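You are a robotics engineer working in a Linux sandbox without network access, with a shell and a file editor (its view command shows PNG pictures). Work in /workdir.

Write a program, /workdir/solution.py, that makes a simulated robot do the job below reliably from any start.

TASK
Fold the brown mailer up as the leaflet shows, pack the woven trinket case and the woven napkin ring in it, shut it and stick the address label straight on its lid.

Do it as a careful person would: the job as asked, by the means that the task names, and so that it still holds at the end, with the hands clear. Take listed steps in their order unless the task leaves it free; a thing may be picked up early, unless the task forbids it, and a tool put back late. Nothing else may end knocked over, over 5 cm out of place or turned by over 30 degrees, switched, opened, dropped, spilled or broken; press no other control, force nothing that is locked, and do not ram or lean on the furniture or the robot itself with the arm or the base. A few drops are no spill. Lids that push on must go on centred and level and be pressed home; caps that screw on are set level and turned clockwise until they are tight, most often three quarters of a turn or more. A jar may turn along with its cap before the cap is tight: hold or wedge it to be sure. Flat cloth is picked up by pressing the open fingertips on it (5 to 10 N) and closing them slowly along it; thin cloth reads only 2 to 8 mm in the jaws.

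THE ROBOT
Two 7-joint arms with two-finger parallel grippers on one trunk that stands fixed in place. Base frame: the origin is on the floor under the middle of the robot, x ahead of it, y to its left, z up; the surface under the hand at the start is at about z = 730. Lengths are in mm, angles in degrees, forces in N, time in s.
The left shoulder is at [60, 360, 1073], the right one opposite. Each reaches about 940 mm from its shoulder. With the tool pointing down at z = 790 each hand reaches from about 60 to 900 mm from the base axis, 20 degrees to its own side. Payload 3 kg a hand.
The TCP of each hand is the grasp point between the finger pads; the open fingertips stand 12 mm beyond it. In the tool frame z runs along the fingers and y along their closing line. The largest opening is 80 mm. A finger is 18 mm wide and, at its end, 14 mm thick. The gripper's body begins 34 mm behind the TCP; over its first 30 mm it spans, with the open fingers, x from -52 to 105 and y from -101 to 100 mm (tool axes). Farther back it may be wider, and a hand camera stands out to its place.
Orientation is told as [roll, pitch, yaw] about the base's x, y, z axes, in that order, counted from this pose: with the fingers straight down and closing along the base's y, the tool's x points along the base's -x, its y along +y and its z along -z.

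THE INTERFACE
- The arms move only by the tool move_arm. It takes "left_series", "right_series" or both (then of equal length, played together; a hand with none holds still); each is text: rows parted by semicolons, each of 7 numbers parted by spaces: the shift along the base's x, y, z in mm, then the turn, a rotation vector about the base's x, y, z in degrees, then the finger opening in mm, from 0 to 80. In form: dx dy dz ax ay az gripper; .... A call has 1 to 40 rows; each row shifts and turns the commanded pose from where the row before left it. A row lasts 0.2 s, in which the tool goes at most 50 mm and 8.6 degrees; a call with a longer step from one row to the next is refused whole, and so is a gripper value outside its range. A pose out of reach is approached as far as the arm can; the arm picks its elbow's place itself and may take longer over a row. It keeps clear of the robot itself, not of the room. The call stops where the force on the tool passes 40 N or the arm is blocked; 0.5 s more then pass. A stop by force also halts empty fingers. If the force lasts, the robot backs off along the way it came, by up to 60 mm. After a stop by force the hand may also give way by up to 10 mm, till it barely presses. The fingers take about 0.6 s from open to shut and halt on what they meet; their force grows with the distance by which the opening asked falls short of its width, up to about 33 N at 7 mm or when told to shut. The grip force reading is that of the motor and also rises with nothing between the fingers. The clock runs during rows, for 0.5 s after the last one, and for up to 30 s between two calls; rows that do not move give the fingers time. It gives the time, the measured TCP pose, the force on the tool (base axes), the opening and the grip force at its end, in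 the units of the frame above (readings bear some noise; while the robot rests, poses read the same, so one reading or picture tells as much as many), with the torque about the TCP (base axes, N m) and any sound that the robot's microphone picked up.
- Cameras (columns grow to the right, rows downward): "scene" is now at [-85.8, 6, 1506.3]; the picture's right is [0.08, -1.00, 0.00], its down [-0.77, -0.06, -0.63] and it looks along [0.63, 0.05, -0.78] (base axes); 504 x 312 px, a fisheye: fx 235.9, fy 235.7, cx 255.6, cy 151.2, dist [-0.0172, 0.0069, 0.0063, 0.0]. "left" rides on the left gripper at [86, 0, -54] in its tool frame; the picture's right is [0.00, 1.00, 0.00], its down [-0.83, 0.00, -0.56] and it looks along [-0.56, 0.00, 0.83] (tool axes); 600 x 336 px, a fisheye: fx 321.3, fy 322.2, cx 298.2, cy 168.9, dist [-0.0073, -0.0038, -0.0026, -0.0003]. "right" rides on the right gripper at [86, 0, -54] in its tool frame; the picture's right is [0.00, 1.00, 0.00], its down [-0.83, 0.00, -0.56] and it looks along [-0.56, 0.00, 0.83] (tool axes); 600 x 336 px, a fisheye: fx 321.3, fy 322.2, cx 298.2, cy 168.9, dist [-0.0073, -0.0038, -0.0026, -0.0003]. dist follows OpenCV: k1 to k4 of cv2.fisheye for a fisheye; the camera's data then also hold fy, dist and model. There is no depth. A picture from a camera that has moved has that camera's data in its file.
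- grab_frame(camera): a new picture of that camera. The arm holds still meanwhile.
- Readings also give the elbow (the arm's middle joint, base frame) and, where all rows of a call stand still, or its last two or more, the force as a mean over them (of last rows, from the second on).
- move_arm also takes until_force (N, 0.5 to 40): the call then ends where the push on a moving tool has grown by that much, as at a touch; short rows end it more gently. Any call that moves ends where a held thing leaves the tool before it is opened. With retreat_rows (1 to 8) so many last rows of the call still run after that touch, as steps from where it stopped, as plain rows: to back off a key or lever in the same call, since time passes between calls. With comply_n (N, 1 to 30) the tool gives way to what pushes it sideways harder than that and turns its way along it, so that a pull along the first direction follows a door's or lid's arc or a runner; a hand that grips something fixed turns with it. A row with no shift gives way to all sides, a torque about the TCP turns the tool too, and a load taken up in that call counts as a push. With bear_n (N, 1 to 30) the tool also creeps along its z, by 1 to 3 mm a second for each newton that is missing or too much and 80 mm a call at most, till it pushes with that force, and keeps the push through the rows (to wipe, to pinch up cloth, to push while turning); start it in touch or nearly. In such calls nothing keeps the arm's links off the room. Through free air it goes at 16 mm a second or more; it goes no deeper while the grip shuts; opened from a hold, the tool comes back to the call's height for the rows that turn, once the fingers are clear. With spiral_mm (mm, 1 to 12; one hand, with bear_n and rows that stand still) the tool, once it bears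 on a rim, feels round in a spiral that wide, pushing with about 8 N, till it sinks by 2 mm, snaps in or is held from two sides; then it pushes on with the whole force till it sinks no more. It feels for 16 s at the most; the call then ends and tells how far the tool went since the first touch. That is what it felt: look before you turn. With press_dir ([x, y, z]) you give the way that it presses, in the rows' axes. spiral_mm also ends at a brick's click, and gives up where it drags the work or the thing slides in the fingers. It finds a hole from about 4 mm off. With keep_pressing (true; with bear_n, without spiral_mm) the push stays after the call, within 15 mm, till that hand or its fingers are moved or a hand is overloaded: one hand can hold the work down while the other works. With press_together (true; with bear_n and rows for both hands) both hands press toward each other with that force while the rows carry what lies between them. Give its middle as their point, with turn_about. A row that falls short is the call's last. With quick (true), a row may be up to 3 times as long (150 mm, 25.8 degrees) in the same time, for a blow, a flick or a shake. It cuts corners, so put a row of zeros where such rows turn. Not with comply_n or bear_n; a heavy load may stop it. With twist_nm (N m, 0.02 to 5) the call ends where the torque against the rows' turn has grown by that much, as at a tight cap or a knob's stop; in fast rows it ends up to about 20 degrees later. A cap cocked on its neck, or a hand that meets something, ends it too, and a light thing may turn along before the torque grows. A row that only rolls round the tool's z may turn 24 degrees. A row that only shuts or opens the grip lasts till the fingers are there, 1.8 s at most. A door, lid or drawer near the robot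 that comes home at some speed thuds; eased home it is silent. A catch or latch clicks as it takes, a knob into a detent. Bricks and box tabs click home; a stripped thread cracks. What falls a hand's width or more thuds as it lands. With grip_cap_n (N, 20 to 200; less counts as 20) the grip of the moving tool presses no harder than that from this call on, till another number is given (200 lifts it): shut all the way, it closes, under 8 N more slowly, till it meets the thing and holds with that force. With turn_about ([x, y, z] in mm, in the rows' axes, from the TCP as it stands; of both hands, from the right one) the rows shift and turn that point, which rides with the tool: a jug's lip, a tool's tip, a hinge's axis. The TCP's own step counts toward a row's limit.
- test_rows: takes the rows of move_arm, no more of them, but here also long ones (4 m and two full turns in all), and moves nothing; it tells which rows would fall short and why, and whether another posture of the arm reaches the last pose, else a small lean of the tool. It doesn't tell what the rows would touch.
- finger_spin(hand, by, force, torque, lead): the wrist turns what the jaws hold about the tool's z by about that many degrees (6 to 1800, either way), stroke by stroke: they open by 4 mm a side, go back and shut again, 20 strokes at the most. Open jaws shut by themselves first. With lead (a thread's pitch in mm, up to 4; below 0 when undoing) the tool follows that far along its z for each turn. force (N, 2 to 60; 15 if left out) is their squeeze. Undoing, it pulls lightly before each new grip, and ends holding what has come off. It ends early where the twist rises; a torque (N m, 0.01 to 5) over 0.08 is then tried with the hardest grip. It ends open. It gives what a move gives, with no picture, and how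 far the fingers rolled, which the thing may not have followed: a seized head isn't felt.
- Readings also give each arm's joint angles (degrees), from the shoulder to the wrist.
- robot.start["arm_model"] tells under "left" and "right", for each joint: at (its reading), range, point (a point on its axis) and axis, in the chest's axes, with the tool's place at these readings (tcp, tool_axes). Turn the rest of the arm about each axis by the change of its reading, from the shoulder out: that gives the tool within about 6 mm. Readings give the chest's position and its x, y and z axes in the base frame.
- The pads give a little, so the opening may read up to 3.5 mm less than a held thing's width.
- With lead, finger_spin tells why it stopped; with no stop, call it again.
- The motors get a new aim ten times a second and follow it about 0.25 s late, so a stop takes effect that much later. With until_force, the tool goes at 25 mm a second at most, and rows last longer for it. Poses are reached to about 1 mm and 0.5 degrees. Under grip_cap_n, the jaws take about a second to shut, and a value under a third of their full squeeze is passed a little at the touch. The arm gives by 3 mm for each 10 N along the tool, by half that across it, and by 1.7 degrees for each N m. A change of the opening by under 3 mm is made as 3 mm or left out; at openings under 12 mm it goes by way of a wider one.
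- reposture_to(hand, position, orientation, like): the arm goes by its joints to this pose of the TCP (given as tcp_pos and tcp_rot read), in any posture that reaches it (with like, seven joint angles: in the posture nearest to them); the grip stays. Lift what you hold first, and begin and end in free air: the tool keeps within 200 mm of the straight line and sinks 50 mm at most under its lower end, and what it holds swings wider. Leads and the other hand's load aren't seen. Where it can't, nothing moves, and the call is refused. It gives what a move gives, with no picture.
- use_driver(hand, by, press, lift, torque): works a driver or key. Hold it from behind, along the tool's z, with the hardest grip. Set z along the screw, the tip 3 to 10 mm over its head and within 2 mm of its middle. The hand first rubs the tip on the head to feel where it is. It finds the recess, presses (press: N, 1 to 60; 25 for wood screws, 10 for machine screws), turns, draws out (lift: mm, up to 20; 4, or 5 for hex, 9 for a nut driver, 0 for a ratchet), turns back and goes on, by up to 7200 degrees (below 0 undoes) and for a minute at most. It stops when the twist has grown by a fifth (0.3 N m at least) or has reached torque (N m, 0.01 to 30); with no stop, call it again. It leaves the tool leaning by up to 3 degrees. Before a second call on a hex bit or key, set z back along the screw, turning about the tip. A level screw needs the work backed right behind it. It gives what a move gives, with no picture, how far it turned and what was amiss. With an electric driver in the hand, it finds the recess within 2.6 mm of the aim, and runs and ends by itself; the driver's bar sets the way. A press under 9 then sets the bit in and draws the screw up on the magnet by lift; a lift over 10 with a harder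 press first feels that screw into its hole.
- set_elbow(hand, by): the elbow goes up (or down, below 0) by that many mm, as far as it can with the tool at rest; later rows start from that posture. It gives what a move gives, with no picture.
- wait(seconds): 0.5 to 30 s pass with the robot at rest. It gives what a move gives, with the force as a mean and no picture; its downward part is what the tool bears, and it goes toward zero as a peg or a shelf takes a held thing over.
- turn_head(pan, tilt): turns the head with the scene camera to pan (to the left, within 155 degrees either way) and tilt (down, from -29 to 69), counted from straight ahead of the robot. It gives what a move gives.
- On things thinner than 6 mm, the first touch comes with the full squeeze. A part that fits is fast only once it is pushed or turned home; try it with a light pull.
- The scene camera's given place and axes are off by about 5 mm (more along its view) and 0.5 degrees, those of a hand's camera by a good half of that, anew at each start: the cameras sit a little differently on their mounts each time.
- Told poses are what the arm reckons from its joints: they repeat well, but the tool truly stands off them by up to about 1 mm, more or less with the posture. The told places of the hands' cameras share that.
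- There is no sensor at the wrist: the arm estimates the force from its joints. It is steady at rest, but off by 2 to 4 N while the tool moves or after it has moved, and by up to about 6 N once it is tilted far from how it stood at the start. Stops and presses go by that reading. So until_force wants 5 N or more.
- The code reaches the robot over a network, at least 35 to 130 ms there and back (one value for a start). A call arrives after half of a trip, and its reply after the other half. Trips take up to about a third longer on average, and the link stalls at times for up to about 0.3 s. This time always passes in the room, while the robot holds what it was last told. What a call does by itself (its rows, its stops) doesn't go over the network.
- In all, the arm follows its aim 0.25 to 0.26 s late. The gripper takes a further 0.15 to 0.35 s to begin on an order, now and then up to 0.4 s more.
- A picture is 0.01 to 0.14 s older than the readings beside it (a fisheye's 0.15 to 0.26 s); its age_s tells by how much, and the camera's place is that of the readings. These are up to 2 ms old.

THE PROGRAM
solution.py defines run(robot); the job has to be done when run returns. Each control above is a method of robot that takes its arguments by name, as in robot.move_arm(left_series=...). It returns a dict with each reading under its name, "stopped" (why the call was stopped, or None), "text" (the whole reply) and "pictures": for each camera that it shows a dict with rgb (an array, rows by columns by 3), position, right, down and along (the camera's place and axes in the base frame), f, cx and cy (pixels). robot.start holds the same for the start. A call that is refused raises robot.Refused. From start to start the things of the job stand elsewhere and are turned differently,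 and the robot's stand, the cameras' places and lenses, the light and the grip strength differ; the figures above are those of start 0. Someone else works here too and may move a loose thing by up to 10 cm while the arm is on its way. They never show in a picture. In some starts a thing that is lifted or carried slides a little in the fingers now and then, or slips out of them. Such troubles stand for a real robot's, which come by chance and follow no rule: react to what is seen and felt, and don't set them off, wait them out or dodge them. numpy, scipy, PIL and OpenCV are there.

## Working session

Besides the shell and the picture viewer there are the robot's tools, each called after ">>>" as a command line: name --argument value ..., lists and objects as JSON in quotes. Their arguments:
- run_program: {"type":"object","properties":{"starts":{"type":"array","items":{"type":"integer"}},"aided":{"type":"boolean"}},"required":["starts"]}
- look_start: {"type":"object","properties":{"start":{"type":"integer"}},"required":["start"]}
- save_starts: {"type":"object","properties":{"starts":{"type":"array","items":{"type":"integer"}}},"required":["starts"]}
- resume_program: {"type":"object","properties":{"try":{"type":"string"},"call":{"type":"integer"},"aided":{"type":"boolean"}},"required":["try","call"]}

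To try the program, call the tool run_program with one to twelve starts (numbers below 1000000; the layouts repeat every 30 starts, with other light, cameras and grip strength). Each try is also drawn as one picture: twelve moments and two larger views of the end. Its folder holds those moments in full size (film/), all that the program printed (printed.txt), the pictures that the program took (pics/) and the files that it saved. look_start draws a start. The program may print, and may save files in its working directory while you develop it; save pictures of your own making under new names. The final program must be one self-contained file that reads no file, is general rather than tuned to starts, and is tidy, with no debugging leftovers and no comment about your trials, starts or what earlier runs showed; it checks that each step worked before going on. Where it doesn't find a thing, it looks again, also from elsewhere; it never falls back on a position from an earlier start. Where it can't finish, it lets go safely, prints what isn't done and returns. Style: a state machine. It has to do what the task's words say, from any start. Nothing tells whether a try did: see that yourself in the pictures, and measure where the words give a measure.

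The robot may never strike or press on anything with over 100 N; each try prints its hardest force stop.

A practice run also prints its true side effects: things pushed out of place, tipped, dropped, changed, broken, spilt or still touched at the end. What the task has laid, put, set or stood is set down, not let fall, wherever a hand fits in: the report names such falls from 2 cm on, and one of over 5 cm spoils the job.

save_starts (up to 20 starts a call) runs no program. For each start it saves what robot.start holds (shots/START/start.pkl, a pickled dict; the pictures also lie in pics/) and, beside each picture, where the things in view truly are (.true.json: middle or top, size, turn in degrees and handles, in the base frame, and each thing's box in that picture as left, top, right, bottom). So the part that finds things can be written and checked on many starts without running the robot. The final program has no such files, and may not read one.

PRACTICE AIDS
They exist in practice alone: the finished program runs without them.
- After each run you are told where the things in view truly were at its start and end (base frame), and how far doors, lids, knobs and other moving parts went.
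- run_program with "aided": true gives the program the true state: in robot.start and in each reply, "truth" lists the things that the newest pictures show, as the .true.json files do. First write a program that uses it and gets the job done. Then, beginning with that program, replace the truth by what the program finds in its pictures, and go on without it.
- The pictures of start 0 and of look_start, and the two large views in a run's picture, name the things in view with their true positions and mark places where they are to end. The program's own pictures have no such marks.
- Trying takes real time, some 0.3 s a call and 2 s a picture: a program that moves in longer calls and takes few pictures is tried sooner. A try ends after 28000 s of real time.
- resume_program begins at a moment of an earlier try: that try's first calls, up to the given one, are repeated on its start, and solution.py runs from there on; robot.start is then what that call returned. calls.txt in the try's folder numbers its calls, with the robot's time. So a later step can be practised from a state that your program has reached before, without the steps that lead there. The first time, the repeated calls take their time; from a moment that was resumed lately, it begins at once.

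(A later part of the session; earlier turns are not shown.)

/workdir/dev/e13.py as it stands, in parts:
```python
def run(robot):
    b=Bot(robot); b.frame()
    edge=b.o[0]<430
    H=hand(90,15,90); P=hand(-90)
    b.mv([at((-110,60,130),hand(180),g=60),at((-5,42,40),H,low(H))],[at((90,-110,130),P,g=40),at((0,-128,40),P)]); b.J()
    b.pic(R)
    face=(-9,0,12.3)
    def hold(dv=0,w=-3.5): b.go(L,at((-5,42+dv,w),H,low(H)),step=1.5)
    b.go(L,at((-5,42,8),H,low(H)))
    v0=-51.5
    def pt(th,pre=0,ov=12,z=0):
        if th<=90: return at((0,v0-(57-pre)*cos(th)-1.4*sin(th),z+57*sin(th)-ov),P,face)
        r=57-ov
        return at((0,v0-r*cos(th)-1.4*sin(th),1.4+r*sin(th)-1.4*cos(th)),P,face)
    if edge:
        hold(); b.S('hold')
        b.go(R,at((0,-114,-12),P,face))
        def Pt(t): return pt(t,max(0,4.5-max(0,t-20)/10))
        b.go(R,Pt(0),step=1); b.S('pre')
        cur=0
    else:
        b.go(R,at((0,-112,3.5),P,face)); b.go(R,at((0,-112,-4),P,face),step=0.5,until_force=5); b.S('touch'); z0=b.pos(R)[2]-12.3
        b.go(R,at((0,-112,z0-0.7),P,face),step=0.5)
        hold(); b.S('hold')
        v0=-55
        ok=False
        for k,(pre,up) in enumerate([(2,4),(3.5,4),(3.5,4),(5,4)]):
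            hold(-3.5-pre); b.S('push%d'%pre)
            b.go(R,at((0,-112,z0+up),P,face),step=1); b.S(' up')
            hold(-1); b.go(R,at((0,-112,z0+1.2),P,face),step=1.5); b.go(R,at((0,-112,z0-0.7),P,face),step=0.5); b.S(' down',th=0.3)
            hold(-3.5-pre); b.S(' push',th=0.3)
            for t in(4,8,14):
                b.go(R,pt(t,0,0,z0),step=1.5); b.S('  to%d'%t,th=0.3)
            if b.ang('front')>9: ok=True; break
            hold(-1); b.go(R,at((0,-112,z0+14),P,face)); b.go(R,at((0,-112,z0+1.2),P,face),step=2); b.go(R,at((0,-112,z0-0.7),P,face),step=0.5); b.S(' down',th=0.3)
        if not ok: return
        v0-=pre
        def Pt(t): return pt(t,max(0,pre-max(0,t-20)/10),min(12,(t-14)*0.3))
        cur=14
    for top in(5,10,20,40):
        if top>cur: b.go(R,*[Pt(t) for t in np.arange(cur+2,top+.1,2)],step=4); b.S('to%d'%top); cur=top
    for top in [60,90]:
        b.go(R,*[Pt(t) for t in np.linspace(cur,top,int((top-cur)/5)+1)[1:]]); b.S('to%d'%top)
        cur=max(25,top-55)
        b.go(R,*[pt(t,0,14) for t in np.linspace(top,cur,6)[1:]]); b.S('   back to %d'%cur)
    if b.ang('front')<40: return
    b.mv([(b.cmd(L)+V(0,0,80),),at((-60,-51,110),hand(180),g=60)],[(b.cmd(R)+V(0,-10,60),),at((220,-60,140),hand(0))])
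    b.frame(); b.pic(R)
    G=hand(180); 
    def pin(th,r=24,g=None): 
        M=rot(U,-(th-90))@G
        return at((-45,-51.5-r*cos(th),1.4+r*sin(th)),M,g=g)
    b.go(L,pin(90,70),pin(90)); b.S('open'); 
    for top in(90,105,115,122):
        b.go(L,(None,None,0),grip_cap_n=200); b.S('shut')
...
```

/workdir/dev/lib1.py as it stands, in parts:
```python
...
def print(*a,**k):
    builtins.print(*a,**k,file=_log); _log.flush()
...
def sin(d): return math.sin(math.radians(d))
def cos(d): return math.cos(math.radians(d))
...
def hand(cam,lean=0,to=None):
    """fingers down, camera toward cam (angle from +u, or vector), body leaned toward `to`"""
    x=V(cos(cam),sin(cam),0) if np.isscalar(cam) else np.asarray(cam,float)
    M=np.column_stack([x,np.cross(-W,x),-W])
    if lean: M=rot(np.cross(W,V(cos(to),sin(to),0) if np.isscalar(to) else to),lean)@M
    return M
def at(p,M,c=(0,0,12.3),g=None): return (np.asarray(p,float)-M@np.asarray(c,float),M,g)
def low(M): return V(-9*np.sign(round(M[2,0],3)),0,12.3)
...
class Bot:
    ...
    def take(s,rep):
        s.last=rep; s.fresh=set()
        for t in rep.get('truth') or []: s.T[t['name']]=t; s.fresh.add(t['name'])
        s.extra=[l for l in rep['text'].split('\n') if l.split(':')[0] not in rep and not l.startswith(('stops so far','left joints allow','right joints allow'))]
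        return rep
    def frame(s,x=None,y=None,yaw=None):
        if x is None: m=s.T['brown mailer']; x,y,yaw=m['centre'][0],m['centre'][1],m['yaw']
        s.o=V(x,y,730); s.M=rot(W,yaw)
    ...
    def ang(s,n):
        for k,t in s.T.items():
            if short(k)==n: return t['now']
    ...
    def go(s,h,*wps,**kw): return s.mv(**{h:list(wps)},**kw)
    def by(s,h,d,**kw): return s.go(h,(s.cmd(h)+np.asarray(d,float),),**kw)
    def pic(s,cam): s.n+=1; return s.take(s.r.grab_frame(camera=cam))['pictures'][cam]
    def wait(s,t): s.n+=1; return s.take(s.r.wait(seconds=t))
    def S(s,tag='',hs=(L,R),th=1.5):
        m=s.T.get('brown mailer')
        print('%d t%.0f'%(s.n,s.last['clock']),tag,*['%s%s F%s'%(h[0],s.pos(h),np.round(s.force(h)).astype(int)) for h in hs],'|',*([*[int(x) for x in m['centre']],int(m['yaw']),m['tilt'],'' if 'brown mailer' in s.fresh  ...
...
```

```bash
cd /workdir; dev/L 260 2
```

```text
13:21:44
== 016_start0
   J [   9   37   32  120  -14   40 -125] [ 34  16  15 156 -26  10  68] elb [ 296  278 1283] [ 185 -251 1354]
4 t8 hold l[-5.1 37.  17. ] F[-3 -2 14] r[   0.9 -128.3   51.6] F[-1  0  2] | 410 -30 731 -84 0  
6 t12 pre l[-4.2 39.2 16.8] F[-2  2 12] r[   0.9 -114.6    0.2] F[ 1 -8  1] | 412 -31 731 -84 0  
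7 t13 to5 l[-4.2 39.5 16.8] F[-2  2 12] r[   0.6 -114.3    2.9] F[ 2 -6  0] | 413 -31 732 -84 0  front=1.6
8 t14 to10 l[-4.2 39.7 17.1] F[-2  3 12] r[   0.9 -113.8    8.3] F[ 0 -5 -1] | 413 -31 733 -84 2  back=2.0 front=2.6
9 t16 to20 l[-4.4 40.1 17.4] F[-2  4 13] r[   0.5 -112.9   17.2] F[ 0 -5 -2] | 413 -31 736 -84 5  back=4.6 front=4.1
   !! off right [   0.  -103.1   36.9] [   0.6 -112.8   17.2] [31.6, 24.7, 12.7, 150.0, -42.0, 8.2, 78.9]
10 t18 to40 l[-4.3 40.1 17.4] F[-2  4 13] r[   0.6 -112.8   17.2] F[ 0 -5 -2] | 413 -31 736 -84 5  back=4.6 front=4.2
   !! off right [ -0.  -90.   49.7] [   0.6 -112.8   17.3] [31.6, 24.7, 12.7, 150.0, -42.0, 8.2, 78.9]
11 t19 to60 l[-4.3 40.1 17.4] F[-2  4 13] r[   0.6 -112.8   17.3] F[ 0 -4 -2] | 413 -31 736 -84 5  back=4.6 front=4.2
12 t20    back to 25 l[-4.1 40.  17.1] F[0 1 0] r[   0.4 -114.3   14.8] F[0 0 1] | 414 -31 731 -84 0  
   !! off right [ -0.  -61.9  57.3] [   1.2 -109.1   25.4] [29.5, 23.2, 14.8, 150.4, -40.2, 9.3, 76.9]
13 t21 to90 l[-4.2 40.  17.1] F[0 1 0] r[   1.2 -109.1   25.4] F[ 0 -1 -2] | 414 -31 731 -84 0  
   !! off right [  -0. -108.   31.] [   0.3 -155.1   -1.5] [45.4, 26.7, 2.4, 152.3, -48.4, 1.6, 89.8]
14 t22    back to 35 l[-4.2 40.  17.1] F[0 1 0] r[   0.3 -155.1   -1.5] F[0 1 4] | 414 -31 731 -84 0  
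== 016_start6
   J [  -6   50   43  104  -33   56 -140] [ 41  28  10 130 -12  23  72] elb [ 346  335 1229] [ 219 -204 1312]
   !! off right [  -0.  -121.    15.8] [   0.7 -127.    49. ] [40.9, 29.0, 9.5, 129.3, -11.9, 22.7, 72.4]
   !! off right [  -0.  -121.     8.3] [   0.6 -127.1   41.6] [41.3, 30.1, 9.2, 129.0, -12.2, 21.8, 72.6]
5 t11 touch l[-4.9 36.7 21.4] F[-1 -2  0] r[   0.6 -127.1   41.6] F[ 1 -1  1] | 512 32 731 -102 0  
   !! off right [  -0.  -121.    28.1] [   0.3 -127.    62.4] [36.4, 27.5, 13.8, 129.6, -15.3, 24.5, 74.7]
   !! off right [  -0.  -121.    40.9] [   0.3 -127.    74.9] [32.7, 26.1, 17.5, 129.9, -17.3, 26.3, 76.1]
8 t28 hold l[-4.7 37.2 16.9] F[-2 -9 14] r[   0.4 -127.3   74.9] F[ 1  0 -1] | 512 31 731 -102 0  
9 t30 push2 l[-4.8 35.6 16.7] F[ 0  1 12] r[   0.4 -127.2   74.8] F[ 1  0 -1] | 510 32 731 -102 0  
   !! off right [  -0.  -121.    45.6] [  -0.3 -126.6   79.4] [32.4, 25.5, 17.8, 129.9, -16.9, 26.8, 75.8]
10 t31  up l[-4.8 35.6 16.7] F[ 0  1 12] r[  -0.3 -126.6   79.4] F[ 1  0 -1] | 510 32 731 -102 0  
   !! off right [  -0.  -121.    42.8] [   0.  -127.5   76.6] [32.6, 25.9, 17.6, 129.9, -17.1, 26.4, 76.0]
   !! off right [  -0.  -121.    40.9] [  -0.2 -127.2   74.7] [32.8, 26.2, 17.4, 129.7, -17.2, 26.3, 76.1]
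13 t35  down l[-4.7 36.  16.7] F[-2 -7 15] r[  -0.2 -127.2   74.7] F[1 0 0] | 510 32 731 -102 0  
14 t36  push l[-4.7 35.4 16.7] F[ 1  2 11] r[  -0.2 -127.    74.7] F[1 0 0] | 510 32 731 -102 0  
   !! off right [  -0.  -121.    45.6] [   0.7 -126.8   79.4] [32.5, 25.5, 17.7, 130.0, -16.8, 26.7, 75.7]
15 t38   to4 l[-4.6 35.2 16.7] F[ 1  1 11] r[   0.7 -126.8   79.4] F[ 0  0 -2] | 510 32 731 -102 0  
   !! off right [   0.  -120.6   49.5] [   0.2 -126.4   83.2] [34.8, 24.6, 15.6, 130.1, -14.2, 26.9, 73.9]
16 t39   to8 l[-4.7 35.1 16.7] F[ 0  1 12] r[   0.2 -126.4   83.2] F[ 0 -1 -2] | 510 32 731 -102 0  
   !! off right [  -0.  -119.6   55.4] [   0.2 -126.5   85. ] [36.6, 24.2, 14.1, 130.3, -12.6, 26.9, 72.8]
17 t40   to14 l[-4.7 34.7 16.7] F[ 0  1 12] r[   0.2 -126.5   85. ] F[ 1 -1 -2] | 510 32 731 -102 0  
   !! off right [  -0.  -121.    55.6] [   0.7 -128.3   85.1] [36.6, 24.0, 14.1, 130.5, -12.6, 26.8, 72.9]
   !! off right [  -0.  -121.    42.8] [   0.5 -127.7   72.5] [37.2, 25.9, 13.3, 130.1, -13.4, 25.4, 73.4]
   !! off right [  -0.  -121.    40.9] [   0.3 -128.3   70.5] [37.3, 26.1, 13.2, 130.0, -13.6, 25.2, 73.6]
21 t46  down l[-4.5 35.9 16.8] F[-1 -8 15] r[   0.3 -128.3   70.5] F[ 0 -2 -1] | 511 31 731 -102 0  
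22 t47 push3 l[-4.9 33.6 16.9] F[ 2  2 12] r[   0.4 -127.8   70.5] F[ 1 -2 -1] | 509 32 731 -102 0  
   !! off right [  -0.  -121.    45.6] [   0.7 -127.9   74.9] [37.1, 25.5, 13.5, 130.2, -13.2, 25.7, 73.3]
23 t49  up l[-4.9 33.5 16.9] F[ 2  2 12] r[   0.7 -127.9   74.9] F[ 0 -2 -3] | 509 32 731 -102 0  
   !! off right [  -0.  -121.    42.8] [   0.2 -127.9   72.5] [37.3, 25.9, 13.3, 130.0, -13.4, 25.5, 73.5]
   !! off right [  -0.  -121.    40.9] [  -0.1 -127.9   70.1] [37.4, 26.2, 13.2, 129.9, -13.5, 25.3, 73.5]
26 t53  down l[-4.4 35.9 16.8] F[-1 -8 16] r[  -0.1 -127.9   70.1] F[ 0 -2 -1] | 511 31 731 -102 0  
27 t54  push l[-5.  33.2 16.9] F[ 2  2 13] r[  -0.1 -127.7   70.2] F[ 0 -2 -1] | 508 32 731 -102 0  
   !! off right [  -0.  -121.    45.6] [   0.3 -128.1   74.9] [37.2, 25.5, 13.5, 130.1, -13.2, 25.7, 73.3]
28 t56   to4 l[-5.  33.1 16.9] F[ 2  2 13] r[   0.3 -128.1   74.9] F[ 0 -1 -2] | 508 32 731 -102 0  
   !! off right [   0.  -120.6   49.5] [   0.2 -128.    78.9] [37.0, 24.9, 13.7, 130.2, -12.9, 26.2, 73.1]
29 t57   to8 l[-5.  33.1 16.9] F[ 2  2 13] r[   0.2 -128.    78.9] F[ 0 -1 -2] | 508 32 731 -102 0  
   !! off right [  -0.  -119.6   55.4] [   0.1 -127.6   83. ] [36.8, 24.4, 13.9, 130.3, -12.6, 26.6, 72.9]
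30 t58   to14 l[-5.  33.  16.9] F[ 2  2 13] r[   0.1 -127.6   83. ] F[ 0 -1 -2] | 508 32 731 -102 0  
   !! off right [  -0.  -121.    55.6] [   0.1 -124.9   71.9] [37.1, 26.1, 13.2, 129.8, -13.3, 25.5, 73.1]
   !! off right [  -0.  -121.    42.8] [  -0.1 -124.9   59.2] [37.8, 27.9, 12.4, 129.3, -14.1, 24.2, 73.7]
   !! off right [  -0.  -121.    40.9] [   0.1 -124.9   56.6] [37.9, 28.3, 12.2, 129.2, -14.2, 23.9, 73.8]
34 t64  down l[-5.  33.4 17.2] F[ 1 -2  1] r[   0.1 -124.9   56.6] F[ 0 -1  1] | 509 31 731 -102 0  
35 t66 push3 l[-4.5 32.9 16.9] F[-2  0 14] r[   0.1 -125.    56.8] F[ 0 -1  0] | 509 31 731 -102 0  
   !! off right [  -0.  -121.    45.6] [  -0.2 -125.2   61. ] [37.7, 27.7, 12.5, 129.3, -14.0, 24.3, 73.6]
36 t68  up l[-4.5 32.9 16.9] F[-1  0 15] r[  -0.2 -125.2   61. ] F[ 0 -1 -2] | 509 31 731 -102 0  
   !! off right [  -0.  -121.    42.8] [   0.4 -124.6   58.6] [37.8, 28.0, 12.3, 129.3, -14.1, 24.1, 73.6]
   !! off right [  -0.  -121.    40.9] [   0.3 -125.3   56.9] [37.9, 28.2, 12.2, 129.3, -14.2, 23.8, 73.7]
39 t72  down l[-3.7 35.1 16.9] F[-2 -8 17] r[   0.3 -125.3   56.9] F[ 0 -1  0] | 510 30 731 -102 0  
40 t73  push l[-4.2 33.1 16.9] F[ 1  3 13] r[   0.2 -124.5   56.7] F[ 0 -1  0] | 509 31 731 -102 0  
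   !! off right [  -0.  -121.    45.6] [   0.2 -124.8   61.3] [37.7, 27.6, 12.5, 129.4, -13.9, 24.4, 73.5]
41 t74   to4 l[-4.1 33.  16.9] F[ 0  3 13] r[   0.2 -124.8   61.3] F[ 1 -2 -2] | 509 31 731 -102 0  
   !! off right [   0.  -120.6   49.5] [   0.1 -124.8   65.5] [37.5, 27.0, 12.7, 129.5, -13.6, 24.8, 73.3]
42 t76   to8 l[-4.1 33.  16.9] F[ 0  3 13] r[   0.1 -124.8   65.5] F[ 1 -2 -3] | 509 31 731 -102 0  
   !! off right [  -0.  -119.6   55.4] [  -0.2 -124.2   69.2] [37.3, 26.5, 12.9, 129.6, -13.4, 25.2, 73.1]
43 t77   to14 l[-4.1 32.9 16.9] F[ 0  3 13] r[  -0.2 -124.2   69.2] F[ 1 -1 -2] | 509 31 731 -102 0  
   !! off right [  -0.  -121.    55.6] [   0.4 -125.8   69.3] [37.4, 26.4, 12.9, 129.8, -13.4, 25.1, 73.2]
   !! off right [  -0.  -121.    42.8] [  -0.1 -125.4   56.5] [38.0, 28.3, 12.1, 129.1, -14.1, 23.9, 73.7]
   !! off right [  -0.  -121.    40.9] [   0.7 -125.4   54.7] [38.1, 28.5, 12.0, 129.3, -14.2, 23.6, 73.8]
47 t83  down l[-3.4 35.3 16.9] F[ 1 -6 17] r[   0.7 -125.4   54.7] F[-1  0  0] | 511 30 731 -102 0  
48 t85 push5 l[-3.3 32.1 16.9] F[1 0 1] r[   0.4 -125.1   54.5] F[ 0  0 -1] | 508 31 732 -102 0  
49 t88  up l[-3.2 32.3 16.9] F[1 0 1] r[   0.1 -122.7   49.3] F[ 0 -2  0] | 508 31 731 -102 0  
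52 t93  down l[-3.9 34.3 16.8] F[ 1 -7 16] r[   0.1 -123.6   44.8] F[0 0 0] | 509 31 731 -102 0  
53 t94  push l[-5.  31.4 16.9] F[ 2  4 11] r[   0.  -122.9   45. ] F[-1 -1  0] | 507 32 731 -102 0  
54 t96   to4 l[-5.  31.3 16.9] F[ 2  4 12] r[   0.2 -123.2   49.3] F[-1 -1 -2] | 507 32 731 -102 0  
55 t97   to8 l[-5.  31.3 16.9] F[ 2  4 11] r[   0.3 -122.8   53.4] F[ 0 -1 -3] | 507 32 731 -102 0  
56 t99   to14 l[-5.  31.2 16.9] F[ 2  3 12] r[   0.4 -122.5   55.6] F[ 0 -2 -2] | 507 32 731 -102 0  
60 t105  down l[-4.6 33.  17.2] F[ 1 -1  0] r[  -0.5 -121.2   40.9] F[ 1 -1  0] | 508 31 731 -102 0  
```

```bash
cd /workdir; head -12 runs/016_start6/calls.txt | cut -c1-400; ls runs/016_start6 runs/016_start6/film; cat > dev/e14.py <<'E'
def run(robot):
    b=Bot(robot); b.frame(512,32,-102)
    P=hand(-90); face=(-9,0,12.3)
    print(robot.test_rows(right_series='6 0 -36 0 0 0 40')['text'])
    b.go(R,at((0,-112,3.5),P,face))
    print(b.last['text']); print({k:v for k,v in b.last.items() if k not in('text','truth','pictures')})
    b.pic('scene'); b.pic(L); b.pic(R)
E
cd dev; cat lib1.py e14.py > ../solution.py
```

```text
1 5.7 s move_arm
2 5.8 s grab_frame
3 6.7 s move_arm
4 7.5 s move_arm
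5 11.2 s move_arm
6 19.8 s move_arm
7 25.6 s move_arm
8 27.9 s move_arm
9 29.7 s move_arm
10 31.3 s move_arm
11 32.6 s move_arm
12 33.6 s move_arm
runs/016_start6:
calls.txt
film
film.png
log.txt
pics
printed.txt
solution.py

runs/016_start6/film:
00_0s.png
01_11s.png
02_20s.png
03_31s.png
04_38s.png
05_50s.png
06_56s.png
07_69s.png
08_74s.png
09_89s.png
10_95s.png
11_105s.png
```

>>> resume_program --try "016_start6" --call 3

```text
start 6: the program ran to its end; ended at 8 s after 5 calls; force stops 0; side effects: none; picture: runs/017_start6/film.png
truly, at the start (base frame, mm): brown mailer middle [512.0, 32.0, 731.0], turned -102.0 degrees; woven trinket case middle [609.0, 308.0, 741.0], turned -114.0 degrees; brown mailer inside top [516.0, 31.0, 733.0], turned -102.0 degrees; woven napkin ring middle [449.0, 258.0, 740.0], turned 131.0 degrees; address label middle [588.0, -306.0, 805.0], turned -97.0 degrees; brown mailer right back ear middle [565.0, -95.0, 731.0], turned to 0.0 degrees (shut 90.0, open 0.0); brown mailer right wall top middle [480.0, -119.0, 731.0], turned to -0.0 degrees (shut 90.0, open 0.0); brown mailer right outer wall middle [486.0, -88.0, 731.0], turned to -0.0 degrees (shut 90.0, open 0.0); brown mailer right inner wall middle [473.0, -149.0, 731.0], turned to -0.0 degrees (shut 90.0, open 0.0); brown mailer right lid wing middle [646.0, -102.0, 731.0], turned to 0.0 degrees (shut 90.0, open 0.0); brown mailer right front ear middle [411.0, -62.0, 731.0], turned to -0.0 degrees (shut 90.0, open 0.0); brown mailer back wall middle [590.0, 15.0, 731.0], turned to -0.0 degrees (shut 90.0, open 0.0); label feeder middle [631.0, -312.0, 767.0], turned -97.0 degrees; brown mailer lid middle [667.0, -1.0, 731.0], turned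 to -0.0 degrees (shut 90.0, open 0.0); brown mailer left inner wall middle [550.0, 213.0, 731.0], turned to -0.0 degrees (shut 90.0, open 0.0); brown mailer front wall middle [434.0, 48.0, 731.0], turned to 0.0 degrees (shut 90.0, open 0.0)
truly, at the end (base frame, mm): brown mailer middle [512.0, 32.0, 731.0], turned -102.0 degrees; woven trinket case middle [609.0, 308.0, 741.0], turned -114.0 degrees; brown mailer inside top [516.0, 31.0, 733.0], turned -102.0 degrees; woven napkin ring middle [449.0, 258.0, 740.0], turned 131.0 degrees; address label middle [588.0, -306.0, 805.0], turned -97.0 degrees; brown mailer back wall middle [590.0, 15.0, 731.0], turned to -0.0 degrees (shut 90.0, open 0.0); brown mailer front wall middle [434.0, 48.0, 731.0], turned to 0.0 degrees (shut 90.0, open 0.0); brown mailer left back ear middle [612.0, 125.0, 731.0], turned to 0.0 degrees (shut 90.0, open 0.0); brown mailer lid middle [667.0, -1.0, 731.0], turned to -0.0 degrees (shut 90.0, open 0.0); brown mailer left outer wall middle [537.0, 151.0, 731.0], turned to -0.0 degrees (shut 90.0, open 0.0); brown mailer right back ear middle [565.0, -95.0, 731.0], turned to 0.0 degrees (shut 90.0, open 0.0); brown mailer right front ear middle [411.0, -62.0, 731.0], turned to -0.0 degrees (shut 90.0, open 0.0); brown mailer left front ear middle [458.0, 158.0, 731.0], turned to -0.0 degrees (shut 90.0, open 0.0); brown mailer right outer wall middle [486.0, -88.0, 731.0], turned to -0.0 degrees (shut 90.0, open 0.0); brown mailer left wall top middle [544.0, 182.0, 731.0], turned to -0.0 degrees (shut 90.0, open 0.0); brown mailer left lid wing middle [688.0, 99.0, 731.0], turned to 0.0 degrees (shut 90.0, open 0.0)
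truly, parts that move: brown mailer right back ear turns from 90 (shut) to 0 (open) degrees: 0 at the start, 0 to 0 on the way, 0 at the end; brown mailer right wall top turns from 90 (shut) to 0 (open) degrees: -0 at the start, -0 to -0 on the way, -0 at the end; brown mailer right outer wall turns from 90 (shut) to 0 (open) degrees: -0 at the start, -0 to -0 on the way, -0 at the end; brown mailer right inner wall turns from 90 (shut) to 0 (open) degrees: -0 at the start, -0 to -0 on the way, -0 at the end; brown mailer right lid wing turns from 90 (shut) to 0 (open) degrees: 0 at the start, 0 to 0 on the way, 0 at the end; brown mailer right front ear turns from 90 (shut) to 0 (open) degrees: -0 at the start, -0 to -0 on the way, -0 at the end; brown mailer back wall turns from 90 (shut) to 0 (open) degrees: -0 at the start, -0 to -0 on the way, -0 at the end; brown mailer lid turns from 90 (shut) to 0 (open) degrees: -0 at the start, -0 to -0 on the way, -0 at the end
```

```bash
cd /workdir; dev/L 900 1
```

```text
13:22:51
== 017_start6
right hand would fall short: row 1 (row 1: the arm would meet the other arm; short by 32.0 mm and 0.0 degrees; no clear posture reaches the last pose from here; it does with the tool turned by [15.0, -3.0, 0.0] degrees about the base axes)
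   !! off right [  -0.  -121.    15.8] [   0.3 -126.6   48.1] [40.9, 29.1, 9.5, 129.2, -11.9, 22.6, 72.3]
clock: 7.6
left_tcp_pos: [548.7, 29.2, 751.5]
left_tcp_rot: [0.2, -15.0, 167.9]
left_wrist_force: [-1.9, 1.1, 0.0]
left_torque: [0.08, -0.35, 0.17]
left_finger_gap: 59.9
left_grasp_force: 0.0
left_joint angles: [-6.9, 55.6, 43.5, 101.9, -38.5, 55.5, -137.2]
left_elbow: [358.9, 339.0, 1202.0]
right_tcp_pos: [388.1, 58.0, 778.1]
right_tcp_rot: [-0.1, 0.1, -12.0]
right_wrist_force: [-1.5, -0.7, 0.4]
right_torque: [0.03, -0.17, 0.0]
right_finger_gap: 40.0
right_grasp_force: 0.0
right_joint angles: [40.9, 29.1, 9.5, 129.2, -11.9, 22.6, 72.3]
right_elbow: [221.0, -201.9, 1309.0]
right hand out of reach, approached as far as the arm can: row 1 (row 1: the arm would meet the other arm; short by 32.0 mm and 0.0 degrees)
right joints allow a turn about the tool's z of: [0.0, -40.0]
chest position: [0.2, -0.1, 1072.9]
chest axes: [[1.0, 0.0, 0.0], [0.0, 1.0, 0.0], [0.0, 0.0, 1.0]]
head pan, tilt: [10.1, 42.3]
{'stopped': None, 'clock': 7.6, 'left_tcp_pos': [548.7, 29.2, 751.5], 'left_tcp_rot': [0.2, -15.0, 167.9], 'left_wrist_force': [-1.9, 1.1, 0.0], 'left_torque': [0.08, -0.35, 0.17], 'left_finger_gap': 59.9, 'left_grasp_force': 0.0, 'left_joint angles': [-6.9, 55.6, 43.5, 101.9, -38.5, 55.5, -137.2], 'left_elbow': [358.9, 339.0, 1202.0], 'right_tcp_pos': [388.1, 58.0, 778.1], 'right_tcp_rot': [-0.1, 0.1, -12.0], 'right_wrist_force': [-1.5, -0.7, 0.4], 'right_torque': [0.03, -0.17, 0.0], 'right_finger_gap': 40.0, 'right_grasp_force': 0.0, 'right_joint angles': [40.9, 29.1, 9.5, 129.2, -11.9, 22.6, 72.3], 'right_elbow': [221.0, -201.9, 1309.0], 'right hand out of reach, approached as far as the arm can': 'row 1 (row 1: the arm would meet the other arm; short by 32.0 mm and 0.0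 degrees)', "right joints allow a turn about the tool's z of": [0.0, -40.0], 'chest position': [0.2, -0.1, 1072.9], '
```

```bash
cd /workdir/dev; python3 - <<'E'
s=open('lib1.py').read()
s=s.replace("""s.extra=[l for l in rep['text'].split('\\n') if l.split(':')[0] not in rep and not l.startswith(('stops so far','left joints allow','right joints allow'))]""","""s.extra=[l for l in rep['text'].split('\\n') if not l.startswith(('clock','left_','right_','chest','head pan','stops so far','left joints allow','right joints allow'))]""")
open('lib1.py','w').write(s)
s=open('e13.py').read()
s=s.replace("H=hand(90,15,90)","H=hand(-90,40,90)").replace("at((-110,60,130),hand(180),g=60),at((-5,42,40),H,low(H))","at((-110,60,130),hand(-90,20,90),g=70),at((-20,10,40),H,low(H))")
s=s.replace("def hold(dv=0,w=-3.5): b.go(L,at((-5,42+dv,w)","def hold(dv=0,w=-3): b.go(L,at((-20,10+dv,w)").replace("b.go(L,at((-5,42,8),H,low(H)))","b.go(L,at((-20,10,8),H,low(H)))")
s=s.replace("max(0,4.5-max(0,t-20)/10)","max(0,6-max(0,t-20)/8)").replace("for top in [60,90]","for top in [60,80]")
s=s.replace("[(2,4),(3.5,4),(3.5,4),(5,4)]","[(3,4),(5,4),(7,4)]")
s=s.replace("""    if b.ang('front')<40: return
""","""    if b.ang('front')<25: return
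""")
open('e15.py','w').write(s)
E
cat lib1.py e15.py > ../solution.py
```

```text
(no output)
```

>>> run_program --starts '[0,6]' --aided true

```text
start 0: the program ran to its end; ended at 56 s after 33 calls; force stops 0; side effects: none; picture: runs/018_start0/film.png
truly, at the start (base frame, mm): brown mailer middle [410.0, -30.0, 731.0], turned -84.0 degrees; woven trinket case middle [421.0, 275.0, 741.0], turned -167.0 degrees; brown mailer inside top [414.0, -30.0, 733.0], turned -84.0 degrees; woven napkin ring middle [534.0, 216.0, 740.0], turned 26.0 degrees; address label middle [689.0, -242.0, 805.0], turned -92.0 degrees; label feeder middle [732.0, -243.0, 767.0], turned -92.0 degrees; brown mailer right lid wing middle [578.0, -116.0, 731.0], turned to 0.0 degrees (shut 90.0, open 0.0); brown mailer right back ear middle [499.0, -134.0, 731.0], turned to 0.0 degrees (shut 90.0, open 0.0); brown mailer right inner wall middle [429.0, -214.0, 731.0], turned to -0.0 degrees (shut 90.0, open 0.0); brown mailer right wall top middle [425.0, -183.0, 731.0], turned to -0.0 degrees (shut 90.0, open 0.0); brown mailer right outer wall middle [422.0, -152.0, 731.0], turned to -0.0 degrees (shut 90.0, open 0.0); brown mailer lid middle [567.0, -14.0, 731.0], turned to -0.0 degrees (shut 90.0, open 0.0); brown mailer tuck flap middle [642.0, -6.0, 731.0], turned to -0.0 degrees (shut 90.0, open 0.0); brown mailer back wall middle [489.0, -22.0, 731.0], turned to -0.0 degrees (shut 90.0, open 0.0); brown mailer right front ear middle [343.0, -150.0, 731.0], turned to -0.0 degrees (shut 90.0, open 0.0); brown mailer left lid wing middle [557.0, 88.0, 731.0], turned to 0.0 degrees (shut 90.0, open 0.0)
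truly, at the end (base frame, mm): brown mailer middle [414.0, -30.0, 732.0], turned -84.0 degrees; woven trinket case middle [421.0, 275.0, 741.0], turned -167.0 degrees; brown mailer inside top [418.0, -30.0, 733.0], turned -84.0 degrees; woven napkin ring middle [534.0, 216.0, 740.0], turned 26.0 degrees; address label middle [689.0, -242.0, 805.0], turned -92.0 degrees; brown mailer front wall middle [337.0, -38.0, 743.0], turned to 25.1 degrees (shut 90.0, open 0.0); brown mailer left front ear middle [327.0, 74.0, 743.0], turned to 0.0 degrees (shut 90.0, open 0.0); brown mailer left outer wall middle [401.0, 91.0, 732.0], turned to 0.0 degrees (shut 90.0, open 0.0); brown mailer left wall top middle [398.0, 123.0, 732.0], turned to -0.0 degrees (shut 90.0, open 0.0); brown mailer back wall middle [494.0, -22.0, 732.0], turned to -0.1 degrees (shut 90.0, open 0.0); brown mailer left back ear middle [480.0, 90.0, 732.0], turned to 0.0 degrees (shut 90.0, open 0.0); brown mailer left inner wall middle [395.0, 154.0, 732.0], turned to -0.0 degrees (shut 90.0, open 0.0); brown mailer right front ear middle [350.0, -150.0, 743.0], turned to 0.1 degrees (shut 90.0, open 0.0); brown mailer right inner wall middle [434.0, -214.0, 732.0], turned to -0.0 degrees (shut 90.0, open 0.0); brown mailer right wall top middle [430.0, -183.0, 732.0], turned to -0.0 degrees (shut 90.0, open 0.0); brown mailer right outer wall middle [427.0, -151.0, 732.0], turned to 0.0 degrees (shut 90.0, open 0.0)
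truly, parts that move: brown mailer right lid wing turns from 90 (shut) to 0 (open) degrees: 0 at the start, 0 to 0 on the way, 0 at the end; brown mailer right back ear turns from 90 (shut) to 0 (open) degrees: 0 at the start, 0 to 0 on the way, 0 at the end; brown mailer right inner wall turns from 90 (shut) to 0 (open) degrees: -0 at the start, -0 to -0 on the way, -0 at the end; brown mailer right wall top turns from 90 (shut) to 0 (open) degrees: -0 at the start, -0 to -0 on the way, -0 at the end; brown mailer right outer wall turns from 90 (shut) to 0 (open) degrees: -0 at the start, -0 to 0.1 on the way, 0 at the end; brown mailer lid turns from 90 (shut) to 0 (open) degrees: -0 at the start, -0 to -0 on the way, -0 at the end; brown mailer tuck flap turns from 90 (shut) to 0 (open) degrees: -0 at the start, -0 to -0 on the way, -0 at the end; brown mailer back wall turns from 90 (shut) to 0 (open) degrees: -0 at the start, -0.1 to 0.1 on the way, -0.1 at the end

start 6: the program ran to its end; ended at 70 s after 46 calls; force stops 3, the hardest at 40 N; side effects: order box is still touched; picture: runs/018_start6/film.png
truly, at the start (base frame, mm): brown mailer middle [512.0, 32.0, 731.0], turned -102.0 degrees; woven trinket case middle [609.0, 308.0, 741.0], turned -114.0 degrees; brown mailer inside top [516.0, 31.0, 733.0], turned -102.0 degrees; woven napkin ring middle [449.0, 258.0, 740.0], turned 131.0 degrees; address label middle [588.0, -306.0, 805.0], turned -97.0 degrees; brown mailer right back ear middle [565.0, -95.0, 731.0], turned to 0.0 degrees (shut 90.0, open 0.0); brown mailer right wall top middle [480.0, -119.0, 731.0], turned to -0.0 degrees (shut 90.0, open 0.0); brown mailer right outer wall middle [486.0,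 -88.0, 731.0], turned to -0.0 degrees (shut 90.0, open 0.0); brown mailer right inner wall middle [473.0, -149.0, 731.0], turned to -0.0 degrees (shut 90.0, open 0.0); brown mailer right lid wing middle [646.0, -102.0, 731.0], turned to 0.0 degrees (shut 90.0, open 0.0); brown mailer right front ear middle [411.0, -62.0, 731.0], turned to -0.0 degrees (shut 90.0, open 0.0); brown mailer back wall middle [590.0, 15.0, 731.0], turned to -0.0 degrees (shut 90.0, open 0.0); label feeder middle [631.0, -312.0, 767.0], turned -97.0 degrees; brown mailer lid middle [667.0, -1.0, 731.0], turned to -0.0 degrees (shut 90.0, open 0.0); brown mailer left inner wall middle [550.0, 213.0, 731.0], turned to -0.0 degrees (shut 90.0, open 0.0); brown mailer front wall middle [434.0, 48.0, 731.0], turned to 0.0 degrees (shut 90.0, open 0.0)
truly, at the end (base frame, mm): brown mailer middle [512.0, 30.0, 731.0], turned -102.0 degrees; woven trinket case middle [609.0, 308.0, 741.0], turned -114.0 degrees; brown mailer inside top [516.0, 29.0, 733.0], turned -102.0 degrees; woven napkin ring middle [449.0, 258.0, 740.0], turned 131.0 degrees; address label middle [588.0, -306.0, 805.0], turned -97.0 degrees; brown mailer front wall middle [434.0, 47.0, 732.0], turned to 1.1 degrees (shut 90.0, open 0.0); brown mailer back wall middle [590.0, 13.0, 732.0], turned to 0.0 degrees (shut 90.0, open 0.0); brown mailer left outer wall middle [537.0, 150.0, 732.0], turned to 0.5 degrees (shut 90.0, open 0.0); brown mailer left back ear middle [612.0, 124.0, 732.0], turned to 0.4 degrees (shut 90.0, open 0.0); brown mailer left front ear middle [458.0, 157.0, 732.0], turned to 0.0 degrees (shut 90.0, open 0.0); brown mailer right front ear middle [411.0, -63.0, 732.0], turned to 0.0 degrees (shut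 90.0, open 0.0); brown mailer left wall top middle [544.0, 181.0, 732.0], turned to -0.1 degrees (shut 90.0, open 0.0); brown mailer right outer wall middle [486.0, -89.0, 732.0], turned to 0.2 degrees (shut 90.0, open 0.0); brown mailer right back ear middle [565.0, -96.0, 732.0], turned to 0.1 degrees (shut 90.0, open 0.0); brown mailer lid middle [667.0, -3.0, 732.0], turned to -0.0 degrees (shut 90.0, open 0.0); brown mailer left inner wall middle [550.0, 211.0, 732.0], turned to -0.0 degrees (shut 90.0, open 0.0)
truly, parts that move: brown mailer right back ear turns from 90 (shut) to 0 (open) degrees: 0 at the start, 0 to 0.1 on the way, 0.1 at the end; brown mailer right wall top turns from 90 (shut) to 0 (open) degrees: -0 at the start, -0 to -0 on the way, -0 at the end; brown mailer right outer wall turns from 90 (shut) to 0 (open) degrees: -0 at the start, -0 to 0.2 on the way, 0.2 at the end; brown mailer right inner wall turns from 90 (shut) to 0 (open) degrees: -0 at the start, -0 to -0 on the way, -0 at the end; brown mailer right lid wing turns from 90 (shut) to 0 (open) degrees: 0 at the start, 0 to 0 on the way, 0 at the end; brown mailer right front ear turns from 90 (shut) to 0 (open) degrees: -0 at the start, -0 to -0 on the way, 0 at the end; brown mailer back wall turns from 90 (shut) to 0 (open) degrees: -0 at the start, -0 to 0.1 on the way, 0 at the end; brown mailer lid turns from 90 (shut) to 0 (open) degrees: -0 at the start, -0 to -0 on the way, -0 at the end
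```

```bash
cd /workdir; dev/L 260 2
```

```text
13:28:44
== 018_start0
   J [ 22  39  16 110  18  64  31] [ 34  16  15 156 -25  10  67] elb [ 293  242 1269] [ 185 -251 1354]
4 t6 hold l[-20.3  10.9  17.5] F[-5 -4 18] r[   0.5 -127.8   51.7] F[1 0 2] | 410 -30 731 -84 0  
6 t10 pre l[-19.6  13.6  17.7] F[-1  3 15] r[   0.7 -114.2    0.3] F[  2 -12   3] | 413 -31 731 -84 0  
7 t11 to5 l[-19.6  13.6  17.7] F[-1  3 15] r[   0.6 -114.     2.7] F[ 2 -9 -1] | 413 -31 731 -84 0  front=2.3
8 t12 to10 l[-19.5  14.1  17.7] F[-1  4 15] r[   1.2 -112.9    7.7] F[ 2 -8 -2] | 413 -31 731 -84 0  front=7.4
9 t14 to20 l[-19.7  14.4  17.8] F[ 0  4 15] r[   0.9 -111.    17.8] F[ 3 -7 -4] | 414 -30 731 -84 0  front=18
10 t16 to40 l[-19.7  14.4  17.8] F[-1  4 15] r[   0.7 -102.9   34.9] F[ 1 -4 -3] | 414 -30 731 -84 0  front=37
11 t18 to60 l[-19.7  14.4  17.8] F[-1  4 15] r[  0.5 -90.7  48.7] F[ 0 -5 -3] | 414 -30 731 -84 0  front=55
12 t19    back to 25 l[-19.7  14.4  17.8] F[ 0  4 15] r[  -0.3 -111.9   21.9] F[1 0 2] | 414 -30 731 -84 0  front=24
13 t22 to80 l[-19.7  15.2  17.7] F[ 1  9 11] r[  0.5 -75.3  56.2] F[  0 -15   2] | 414 -30 731 -84 0  front=71
14 t23    back to 25 l[-19.6  14.9  17.6] F[-1  5 13] r[   0.9 -112.3   22.7] F[1 1 3] | 414 -30 731 -84 0  front=33
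17 t28 open l[-46.1 -52.4  36.4] F[-1  1  1] r[220.  -63.3 152. ] F[-1 -1  1] | 414 -30 732 -84 0  front=25
18 t30 shut l[-46.3 -52.2  36.4] F[-1  1  1] r[220.  -63.2 151.9] F[-1 -1  1] | 414 -30 732 -84 0  front=25
19 t31    open l[-46.3 -52.2  36.4] F[-1  1  1] r[220.  -63.2 151.9] F[-1 -1  1] | 414 -30 732 -84 0  front=25
20 t32 shut l[-46.3 -52.2  36.4] F[-1  1  1] r[220.  -63.2 151.9] F[-1 -1  1] | 414 -30 732 -84 0  front=25
21 t34 pin105 l[-45.6 -43.3  35.5] F[0 2 0] r[220.  -63.3 151.9] F[-1 -1  1] | 414 -30 732 -84 0  front=25
23 t36    open l[-46.1 -51.7  37.1] F[-1  2  1] r[220.  -63.2 151.9] F[0 0 2] | 414 -30 732 -84 0  front=25
24 t38 shut l[-46.  -51.7  37.1] F[-1  2  1] r[220.  -63.2 151.9] F[0 0 2] | 414 -30 732 -84 0  front=25
25 t40 pin115 l[-46.  -37.2  33.7] F[0 1 0] r[219.9 -63.1 151.9] F[ 1 -1  1] | 414 -30 732 -84 0  front=25
27 t44    open l[-45.9 -52.5  36.7] F[-1  2  0] r[220.  -63.2 151.9] F[ 0 -1  1] | 414 -30 732 -84 0  front=25
28 t45 shut l[-45.9 -52.5  36.7] F[-1  2  0] r[220.  -63.2 151.9] F[ 0 -1  1] | 414 -30 732 -84 0  front=25
29 t47 pin122 l[-46.3 -33.1  30.9] F[0 1 0] r[219.9 -63.3 152. ] F[ 1 -1  0] | 414 -30 732 -84 0  front=25
31 t51    open l[-46.1 -52.3  37. ] F[0 1 0] r[220.  -63.2 151.9] F[ 2 -1  0] | 414 -30 732 -84 0  front=25
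32 t56 wait l[-45.9 -52.3  37.1] F[1 1 0] r[220.  -63.2 151.9] F[1 0 0] | 414 -30 732 -84 0  front=25
   J [ 29  25  16 142 -26  15 -15] [ 12 -14   7 168   5  26 -81] elb [ 229  240 1325] [  59 -349 1399]
== 018_start6
   J [18 50 15 88  1 82 19] [ 41  28  10 130 -12  23  72] elb [ 332  250 1216] [ 219 -204 1312]
5 t7 touch l[-20.1  10.7  23. ] F[ 1 -2 -2] r[   0.7 -120.8   12.5] F[ 0 -2  1] | 512 32 731 -102 0  
7 t11 hold l[-19.7  10.5  17.7] F[-3 -9 16] r[  -0.3 -121.1   12.6] F[ 1 -1  3] | 512 32 731 -102 0  
8 t12 push3 l[-19.7   8.7  17.9] F[ 0  2 11] r[  -0.3 -121.1   12.6] F[ 1 -1  3] | 510 32 731 -102 0  
9 t14  up l[-19.7   8.6  17.8] F[ 0  2 11] r[  -0.1 -120.7   16. ] F[ 1 -1 -1] | 510 32 731 -102 0  
   !! ['stopped in row 4 (left hand): the force on the tool passed its limit at 40 N (the readings are from after the stop); the commanded pose is now the measured one'] [18.4 54.2 14.2 86.   0.6 79.1 18.6]
12 t18  down l[-19.5   9.8  17.9] F[ 2 -2  0] r[  -0.2 -120.5   12.6] F[ 1 -1  2] | 511 32 731 -102 0  
13 t20  push l[-19.8   8.   17.6] F[ 1  1 13] r[  -0.1 -120.4   12.6] F[0 0 2] | 509 32 731 -102 0  
14 t21   to4 l[-19.9   7.9  17.6] F[ 1  1 12] r[   0.6 -121.1   16.9] F[-1 -1 -1] | 509 32 731 -102 0  
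15 t23   to8 l[-19.9   7.8  17.6] F[ 1  1 12] r[   0.2 -120.4   20.3] F[ 1 -1 -1] | 509 32 731 -102 0  
16 t24   to14 l[-19.9   7.8  17.6] F[ 1  1 12] r[   0.1 -119.9   26.5] F[ 1 -1 -1] | 509 32 731 -102 0  
20 t30  down l[-19.7   9.9  17.8] F[ 0 -9 16] r[   0.5 -121.8   13. ] F[ 1 -1  0] | 511 32 731 -102 0  
21 t31 push5 l[-20.    6.4  17.8] F[ 0  3 10] r[   0.6 -121.7   12.9] F[ 1 -2  0] | 508 32 731 -102 0  
22 t33  up l[-19.9   6.3  17.8] F[ 0  3 11] r[   0.3 -121.3   16.3] F[ 0 -2 -2] | 508 32 731 -102 0  
   !! ['stopped in row 5 (left hand): the force on the tool passed its limit at 40 N (the readings are from after the stop); the commanded pose is now the measured one'] [18.4 54.  14.1 86.3  0.6 79.  18.4]
25 t37  down l[-19.8   8.4  17.9] F[ 0 -3 -1] r[   0.4 -121.3   12.5] F[ 2 -2  2] | 509 32 731 -102 0  front=0.7
26 t39  push l[-19.6   6.   17.8] F[0 2 9] r[   0.3 -121.3   12.5] F[ 1 -2  2] | 508 32 731 -102 0  front=0.7
27 t40   to4 l[-19.6   6.   17.8] F[0 2 9] r[   0.1 -121.4   16.4] F[ 1 -3 -2] | 508 32 731 -102 0  front=0.8
28 t42   to8 l[-19.5   5.9  17.8] F[0 1 9] r[   0.3 -120.8   20.9] F[ 0 -2 -3] | 508 32 731 -102 0  front=0.8
29 t43   to14 l[-19.5   5.9  17.8] F[ 0  1 10] r[   0.2 -120.5   26.3] F[ 0 -2 -2] | 508 32 731 -102 0  front=0.8
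   !! ['stopped in row 5 (left hand): the force on the tool passed its limit at 40 N (the readings are from after the stop); the commanded pose is now the measured one'] [18.6 54.4 14.1 85.7  0.6 79.6 18.5]
33 t49  down l[-19.2   9.1  18. ] F[ 1 -2  1] r[   0.3 -120.6   12.5] F[-1  0  1] | 511 31 731 -102 0  front=0.8 Louter=0.4
34 t51 push7 l[-19.1   5.7  17.8] F[ 0  4 12] r[   0.5 -121.1   12.6] F[-1 -2  2] | 508 32 731 -102 0  
35 t53  up l[-19.1   5.6  17.8] F[ 0  4 12] r[   0.4 -121.3   16.1] F[-1 -3 -1] | 508 32 731 -102 0  
38 t58  down l[-18.4   9.5  17.8] F[ 0 -8 18] r[  -0.2 -120.8   12.6] F[0 0 2] | 511 30 731 -102 0  front=0.9 Louter=0.6
39 t60  push l[-19.2   5.7  17.8] F[ 1  4 13] r[  -0.2 -121.1   12.6] F[ 0 -1  3] | 508 32 731 -102 0  front=0.9 Louter=0.4
40 t61   to4 l[-19.3   5.6  17.8] F[ 1  4 14] r[   0.2 -121.3   16.2] F[ 0 -1 -2] | 508 32 731 -102 0  front=1.1 Louter=0.4
41 t62   to8 l[-19.3   5.5  17.8] F[ 1  4 14] r[  -0.3 -120.4   20.7] F[ 0 -1 -1] | 508 32 731 -102 0  front=1.1 Louter=0.4
42 t64   to14 l[-19.2   5.4  17.8] F[ 1  4 14] r[   0.5 -120.3   26.1] F[ 0 -1 -2] | 508 32 731 -102 0  front=1.1 Louter=0.4
46 t70  down l[-18.5  10.1  17.6] F[-1 -7 16] r[   0.2 -121.2   12.8] F[1 0 1] | 512 30 731 -102 0  front=1.1 LbackEar=0.4 Louter=0.5
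```

```bash
cd /workdir/dev; cat > e16.py <<'E'
def run(robot):
    b=Bot(robot); b.frame()
    H=hand(-90,40,90); P=hand(-90); face=(-9,0,12.3)
    b.wait(3); b.S('wait')
    b.by(L,(0,0,20)); b.go(L,at((-20,100,20),H,low(H)),at((-20,100,8),H,low(H))); b.go(L,at((-20,100,-3.5),H,low(H)),step=1.5); b.frame(); b.S('hold')
    v0=-51.5
    def pt(th,ov=10):
        if th<=90: return at((0,v0-57*cos(th)-1.4*sin(th),57*sin(th)-ov-max(0,th-40)*0.08),P,face)
        r=57-ov-4-(th-90)*0.05
        return at((0,v0-r*cos(th)-1.4*sin(th),1.4+r*sin(th)-1.4*cos(th)),P,face)
    cur=25
    for top,hold in[(70,0),(70,10),(90,0),(90,10),(110,0),(130,0),(130,10),(150,0),(170,0)]:
        b.go(R,*[pt(t) for t in np.linspace(cur,top,int((top-cur)/7)+1)[1:]]); b.S('to%d'%top,(R,))
        if hold: b.wait(hold); b.S(' held',(R,))
        cur=max(20,top*0.5-20)
        b.go(R,*[pt(t) for t in np.linspace(top,cur,int((top-cur)/12)+1)[1:]]); b.S('   back to %d'%cur,(R,))
        b.wait(2); b.S('   wait',())
    b.pic('scene')
E
cat lib1.py e16.py > ../solution.py
```

```text
(no output)
```

>>> resume_program --try "018_start0" --call 14 --aided true

```text
start 0: the program ran to its end; ended at 127 s after 35 calls; force stops 1, the hardest at 44 N; side effects: order box back is still touched; picture: runs/019_start0/film.png
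truly, at the start (base frame, mm): brown mailer middle [410.0, -30.0, 731.0], turned -84.0 degrees; woven trinket case middle [421.0, 275.0, 741.0], turned -167.0 degrees; brown mailer inside top [414.0, -30.0, 733.0], turned -84.0 degrees; woven napkin ring middle [534.0, 216.0, 740.0], turned 26.0 degrees; address label middle [689.0, -242.0, 805.0], turned -92.0 degrees; label feeder middle [732.0, -243.0, 767.0], turned -92.0 degrees; brown mailer right lid wing middle [578.0, -116.0, 731.0], turned to 0.0 degrees (shut 90.0, open 0.0); brown mailer right back ear middle [499.0, -134.0, 731.0], turned to 0.0 degrees (shut 90.0, open 0.0); brown mailer right inner wall middle [429.0, -214.0, 731.0], turned to -0.0 degrees (shut 90.0, open 0.0); brown mailer right wall top middle [425.0, -183.0, 731.0], turned to -0.0 degrees (shut 90.0, open 0.0); brown mailer right outer wall middle [422.0, -152.0, 731.0], turned to -0.0 degrees (shut 90.0, open 0.0); brown mailer lid middle [567.0, -14.0, 731.0], turned to -0.0 degrees (shut 90.0, open 0.0); brown mailer tuck flap middle [642.0, -6.0, 731.0], turned to -0.0 degrees (shut 90.0, open 0.0); brown mailer back wall middle [489.0, -22.0, 731.0], turned to -0.0 degrees (shut 90.0, open 0.0); brown mailer right front ear middle [343.0, -150.0, 731.0], turned to -0.0 degrees (shut 90.0, open 0.0); brown mailer left lid wing middle [557.0, 88.0, 731.0], turned to 0.0 degrees (shut 90.0, open 0.0)
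truly, at the end (base frame, mm): brown mailer middle [426.0, -31.0, 732.0], turned -84.0 degrees; woven trinket case middle [421.0, 275.0, 741.0], turned -167.0 degrees; brown mailer inside top [430.0, -30.0, 733.0], turned -84.0 degrees; woven napkin ring middle [534.0, 216.0, 740.0], turned 26.0 degrees; address label middle [689.0, -242.0, 805.0], turned -92.0 degrees; brown mailer back wall middle [506.0, -22.0, 731.0], turned to 0.1 degrees (shut 90.0, open 0.0); brown mailer front wall middle [370.0, -36.0, 759.0], turned to 79.6 degrees (shut 90.0, open 0.0); brown mailer lid middle [584.0, -14.0, 732.0], turned to 0.0 degrees (shut 90.0, open 0.0); brown mailer left back ear middle [493.0, 89.0, 732.0], turned to 0.3 degrees (shut 90.0, open 0.0); brown mailer left lid wing middle [574.0, 88.0, 732.0], turned to 0.4 degrees (shut 90.0, open 0.0); brown mailer left front ear middle [358.0, 75.0, 758.0], turned to -1.4 degrees (shut 90.0, open 0.0); brown mailer right front ear middle [381.0, -148.0, 758.0], turned to -1.4 degrees (shut 90.0, open 0.0); brown mailer left outer wall middle [414.0, 91.0, 732.0], turned to 0.0 degrees (shut 90.0, open 0.0); brown mailer right back ear middle [516.0, -134.0, 732.0], turned to 0.2 degrees (shut 90.0, open 0.0); brown mailer right lid wing middle [595.0, -116.0, 732.0], turned to 0.3 degrees (shut 90.0, open 0.0); brown mailer tuck flap middle [658.0, -7.0, 732.0], turned to 0.0 degrees (shut 90.0, open 0.0)
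truly, parts that move: brown mailer right lid wing turns from 90 (shut) to 0 (open) degrees: 0 at the start, 0 to 0.3 on the way, 0.3 at the end; brown mailer right back ear turns from 90 (shut) to 0 (open) degrees: 0 at the start, 0 to 0.2 on the way, 0.2 at the end; brown mailer right inner wall turns from 90 (shut) to 0 (open) degrees: -0 at the start, -0 to -0 on the way, -0 at the end; brown mailer right wall top turns from 90 (shut) to 0 (open) degrees: -0 at the start, -0 to -0 on the way, -0 at the end; brown mailer right outer wall turns from 90 (shut) to 0 (open) degrees: -0 at the start, -0 to 0.2 on the way, 0.1 at the end; brown mailer lid turns from 90 (shut) to 0 (open) degrees: -0 at the start, -0 to 0.3 on the way, 0 at the end; brown mailer tuck flap turns from 90 (shut) to 0 (open) degrees: -0 at the start, -0 to -0 on the way, 0 at the end; brown mailer back wall turns from 90 (shut) to 0 (open) degrees: -0 at the start, -0.1 to 2.6 on the way, 0.1 at the end
```

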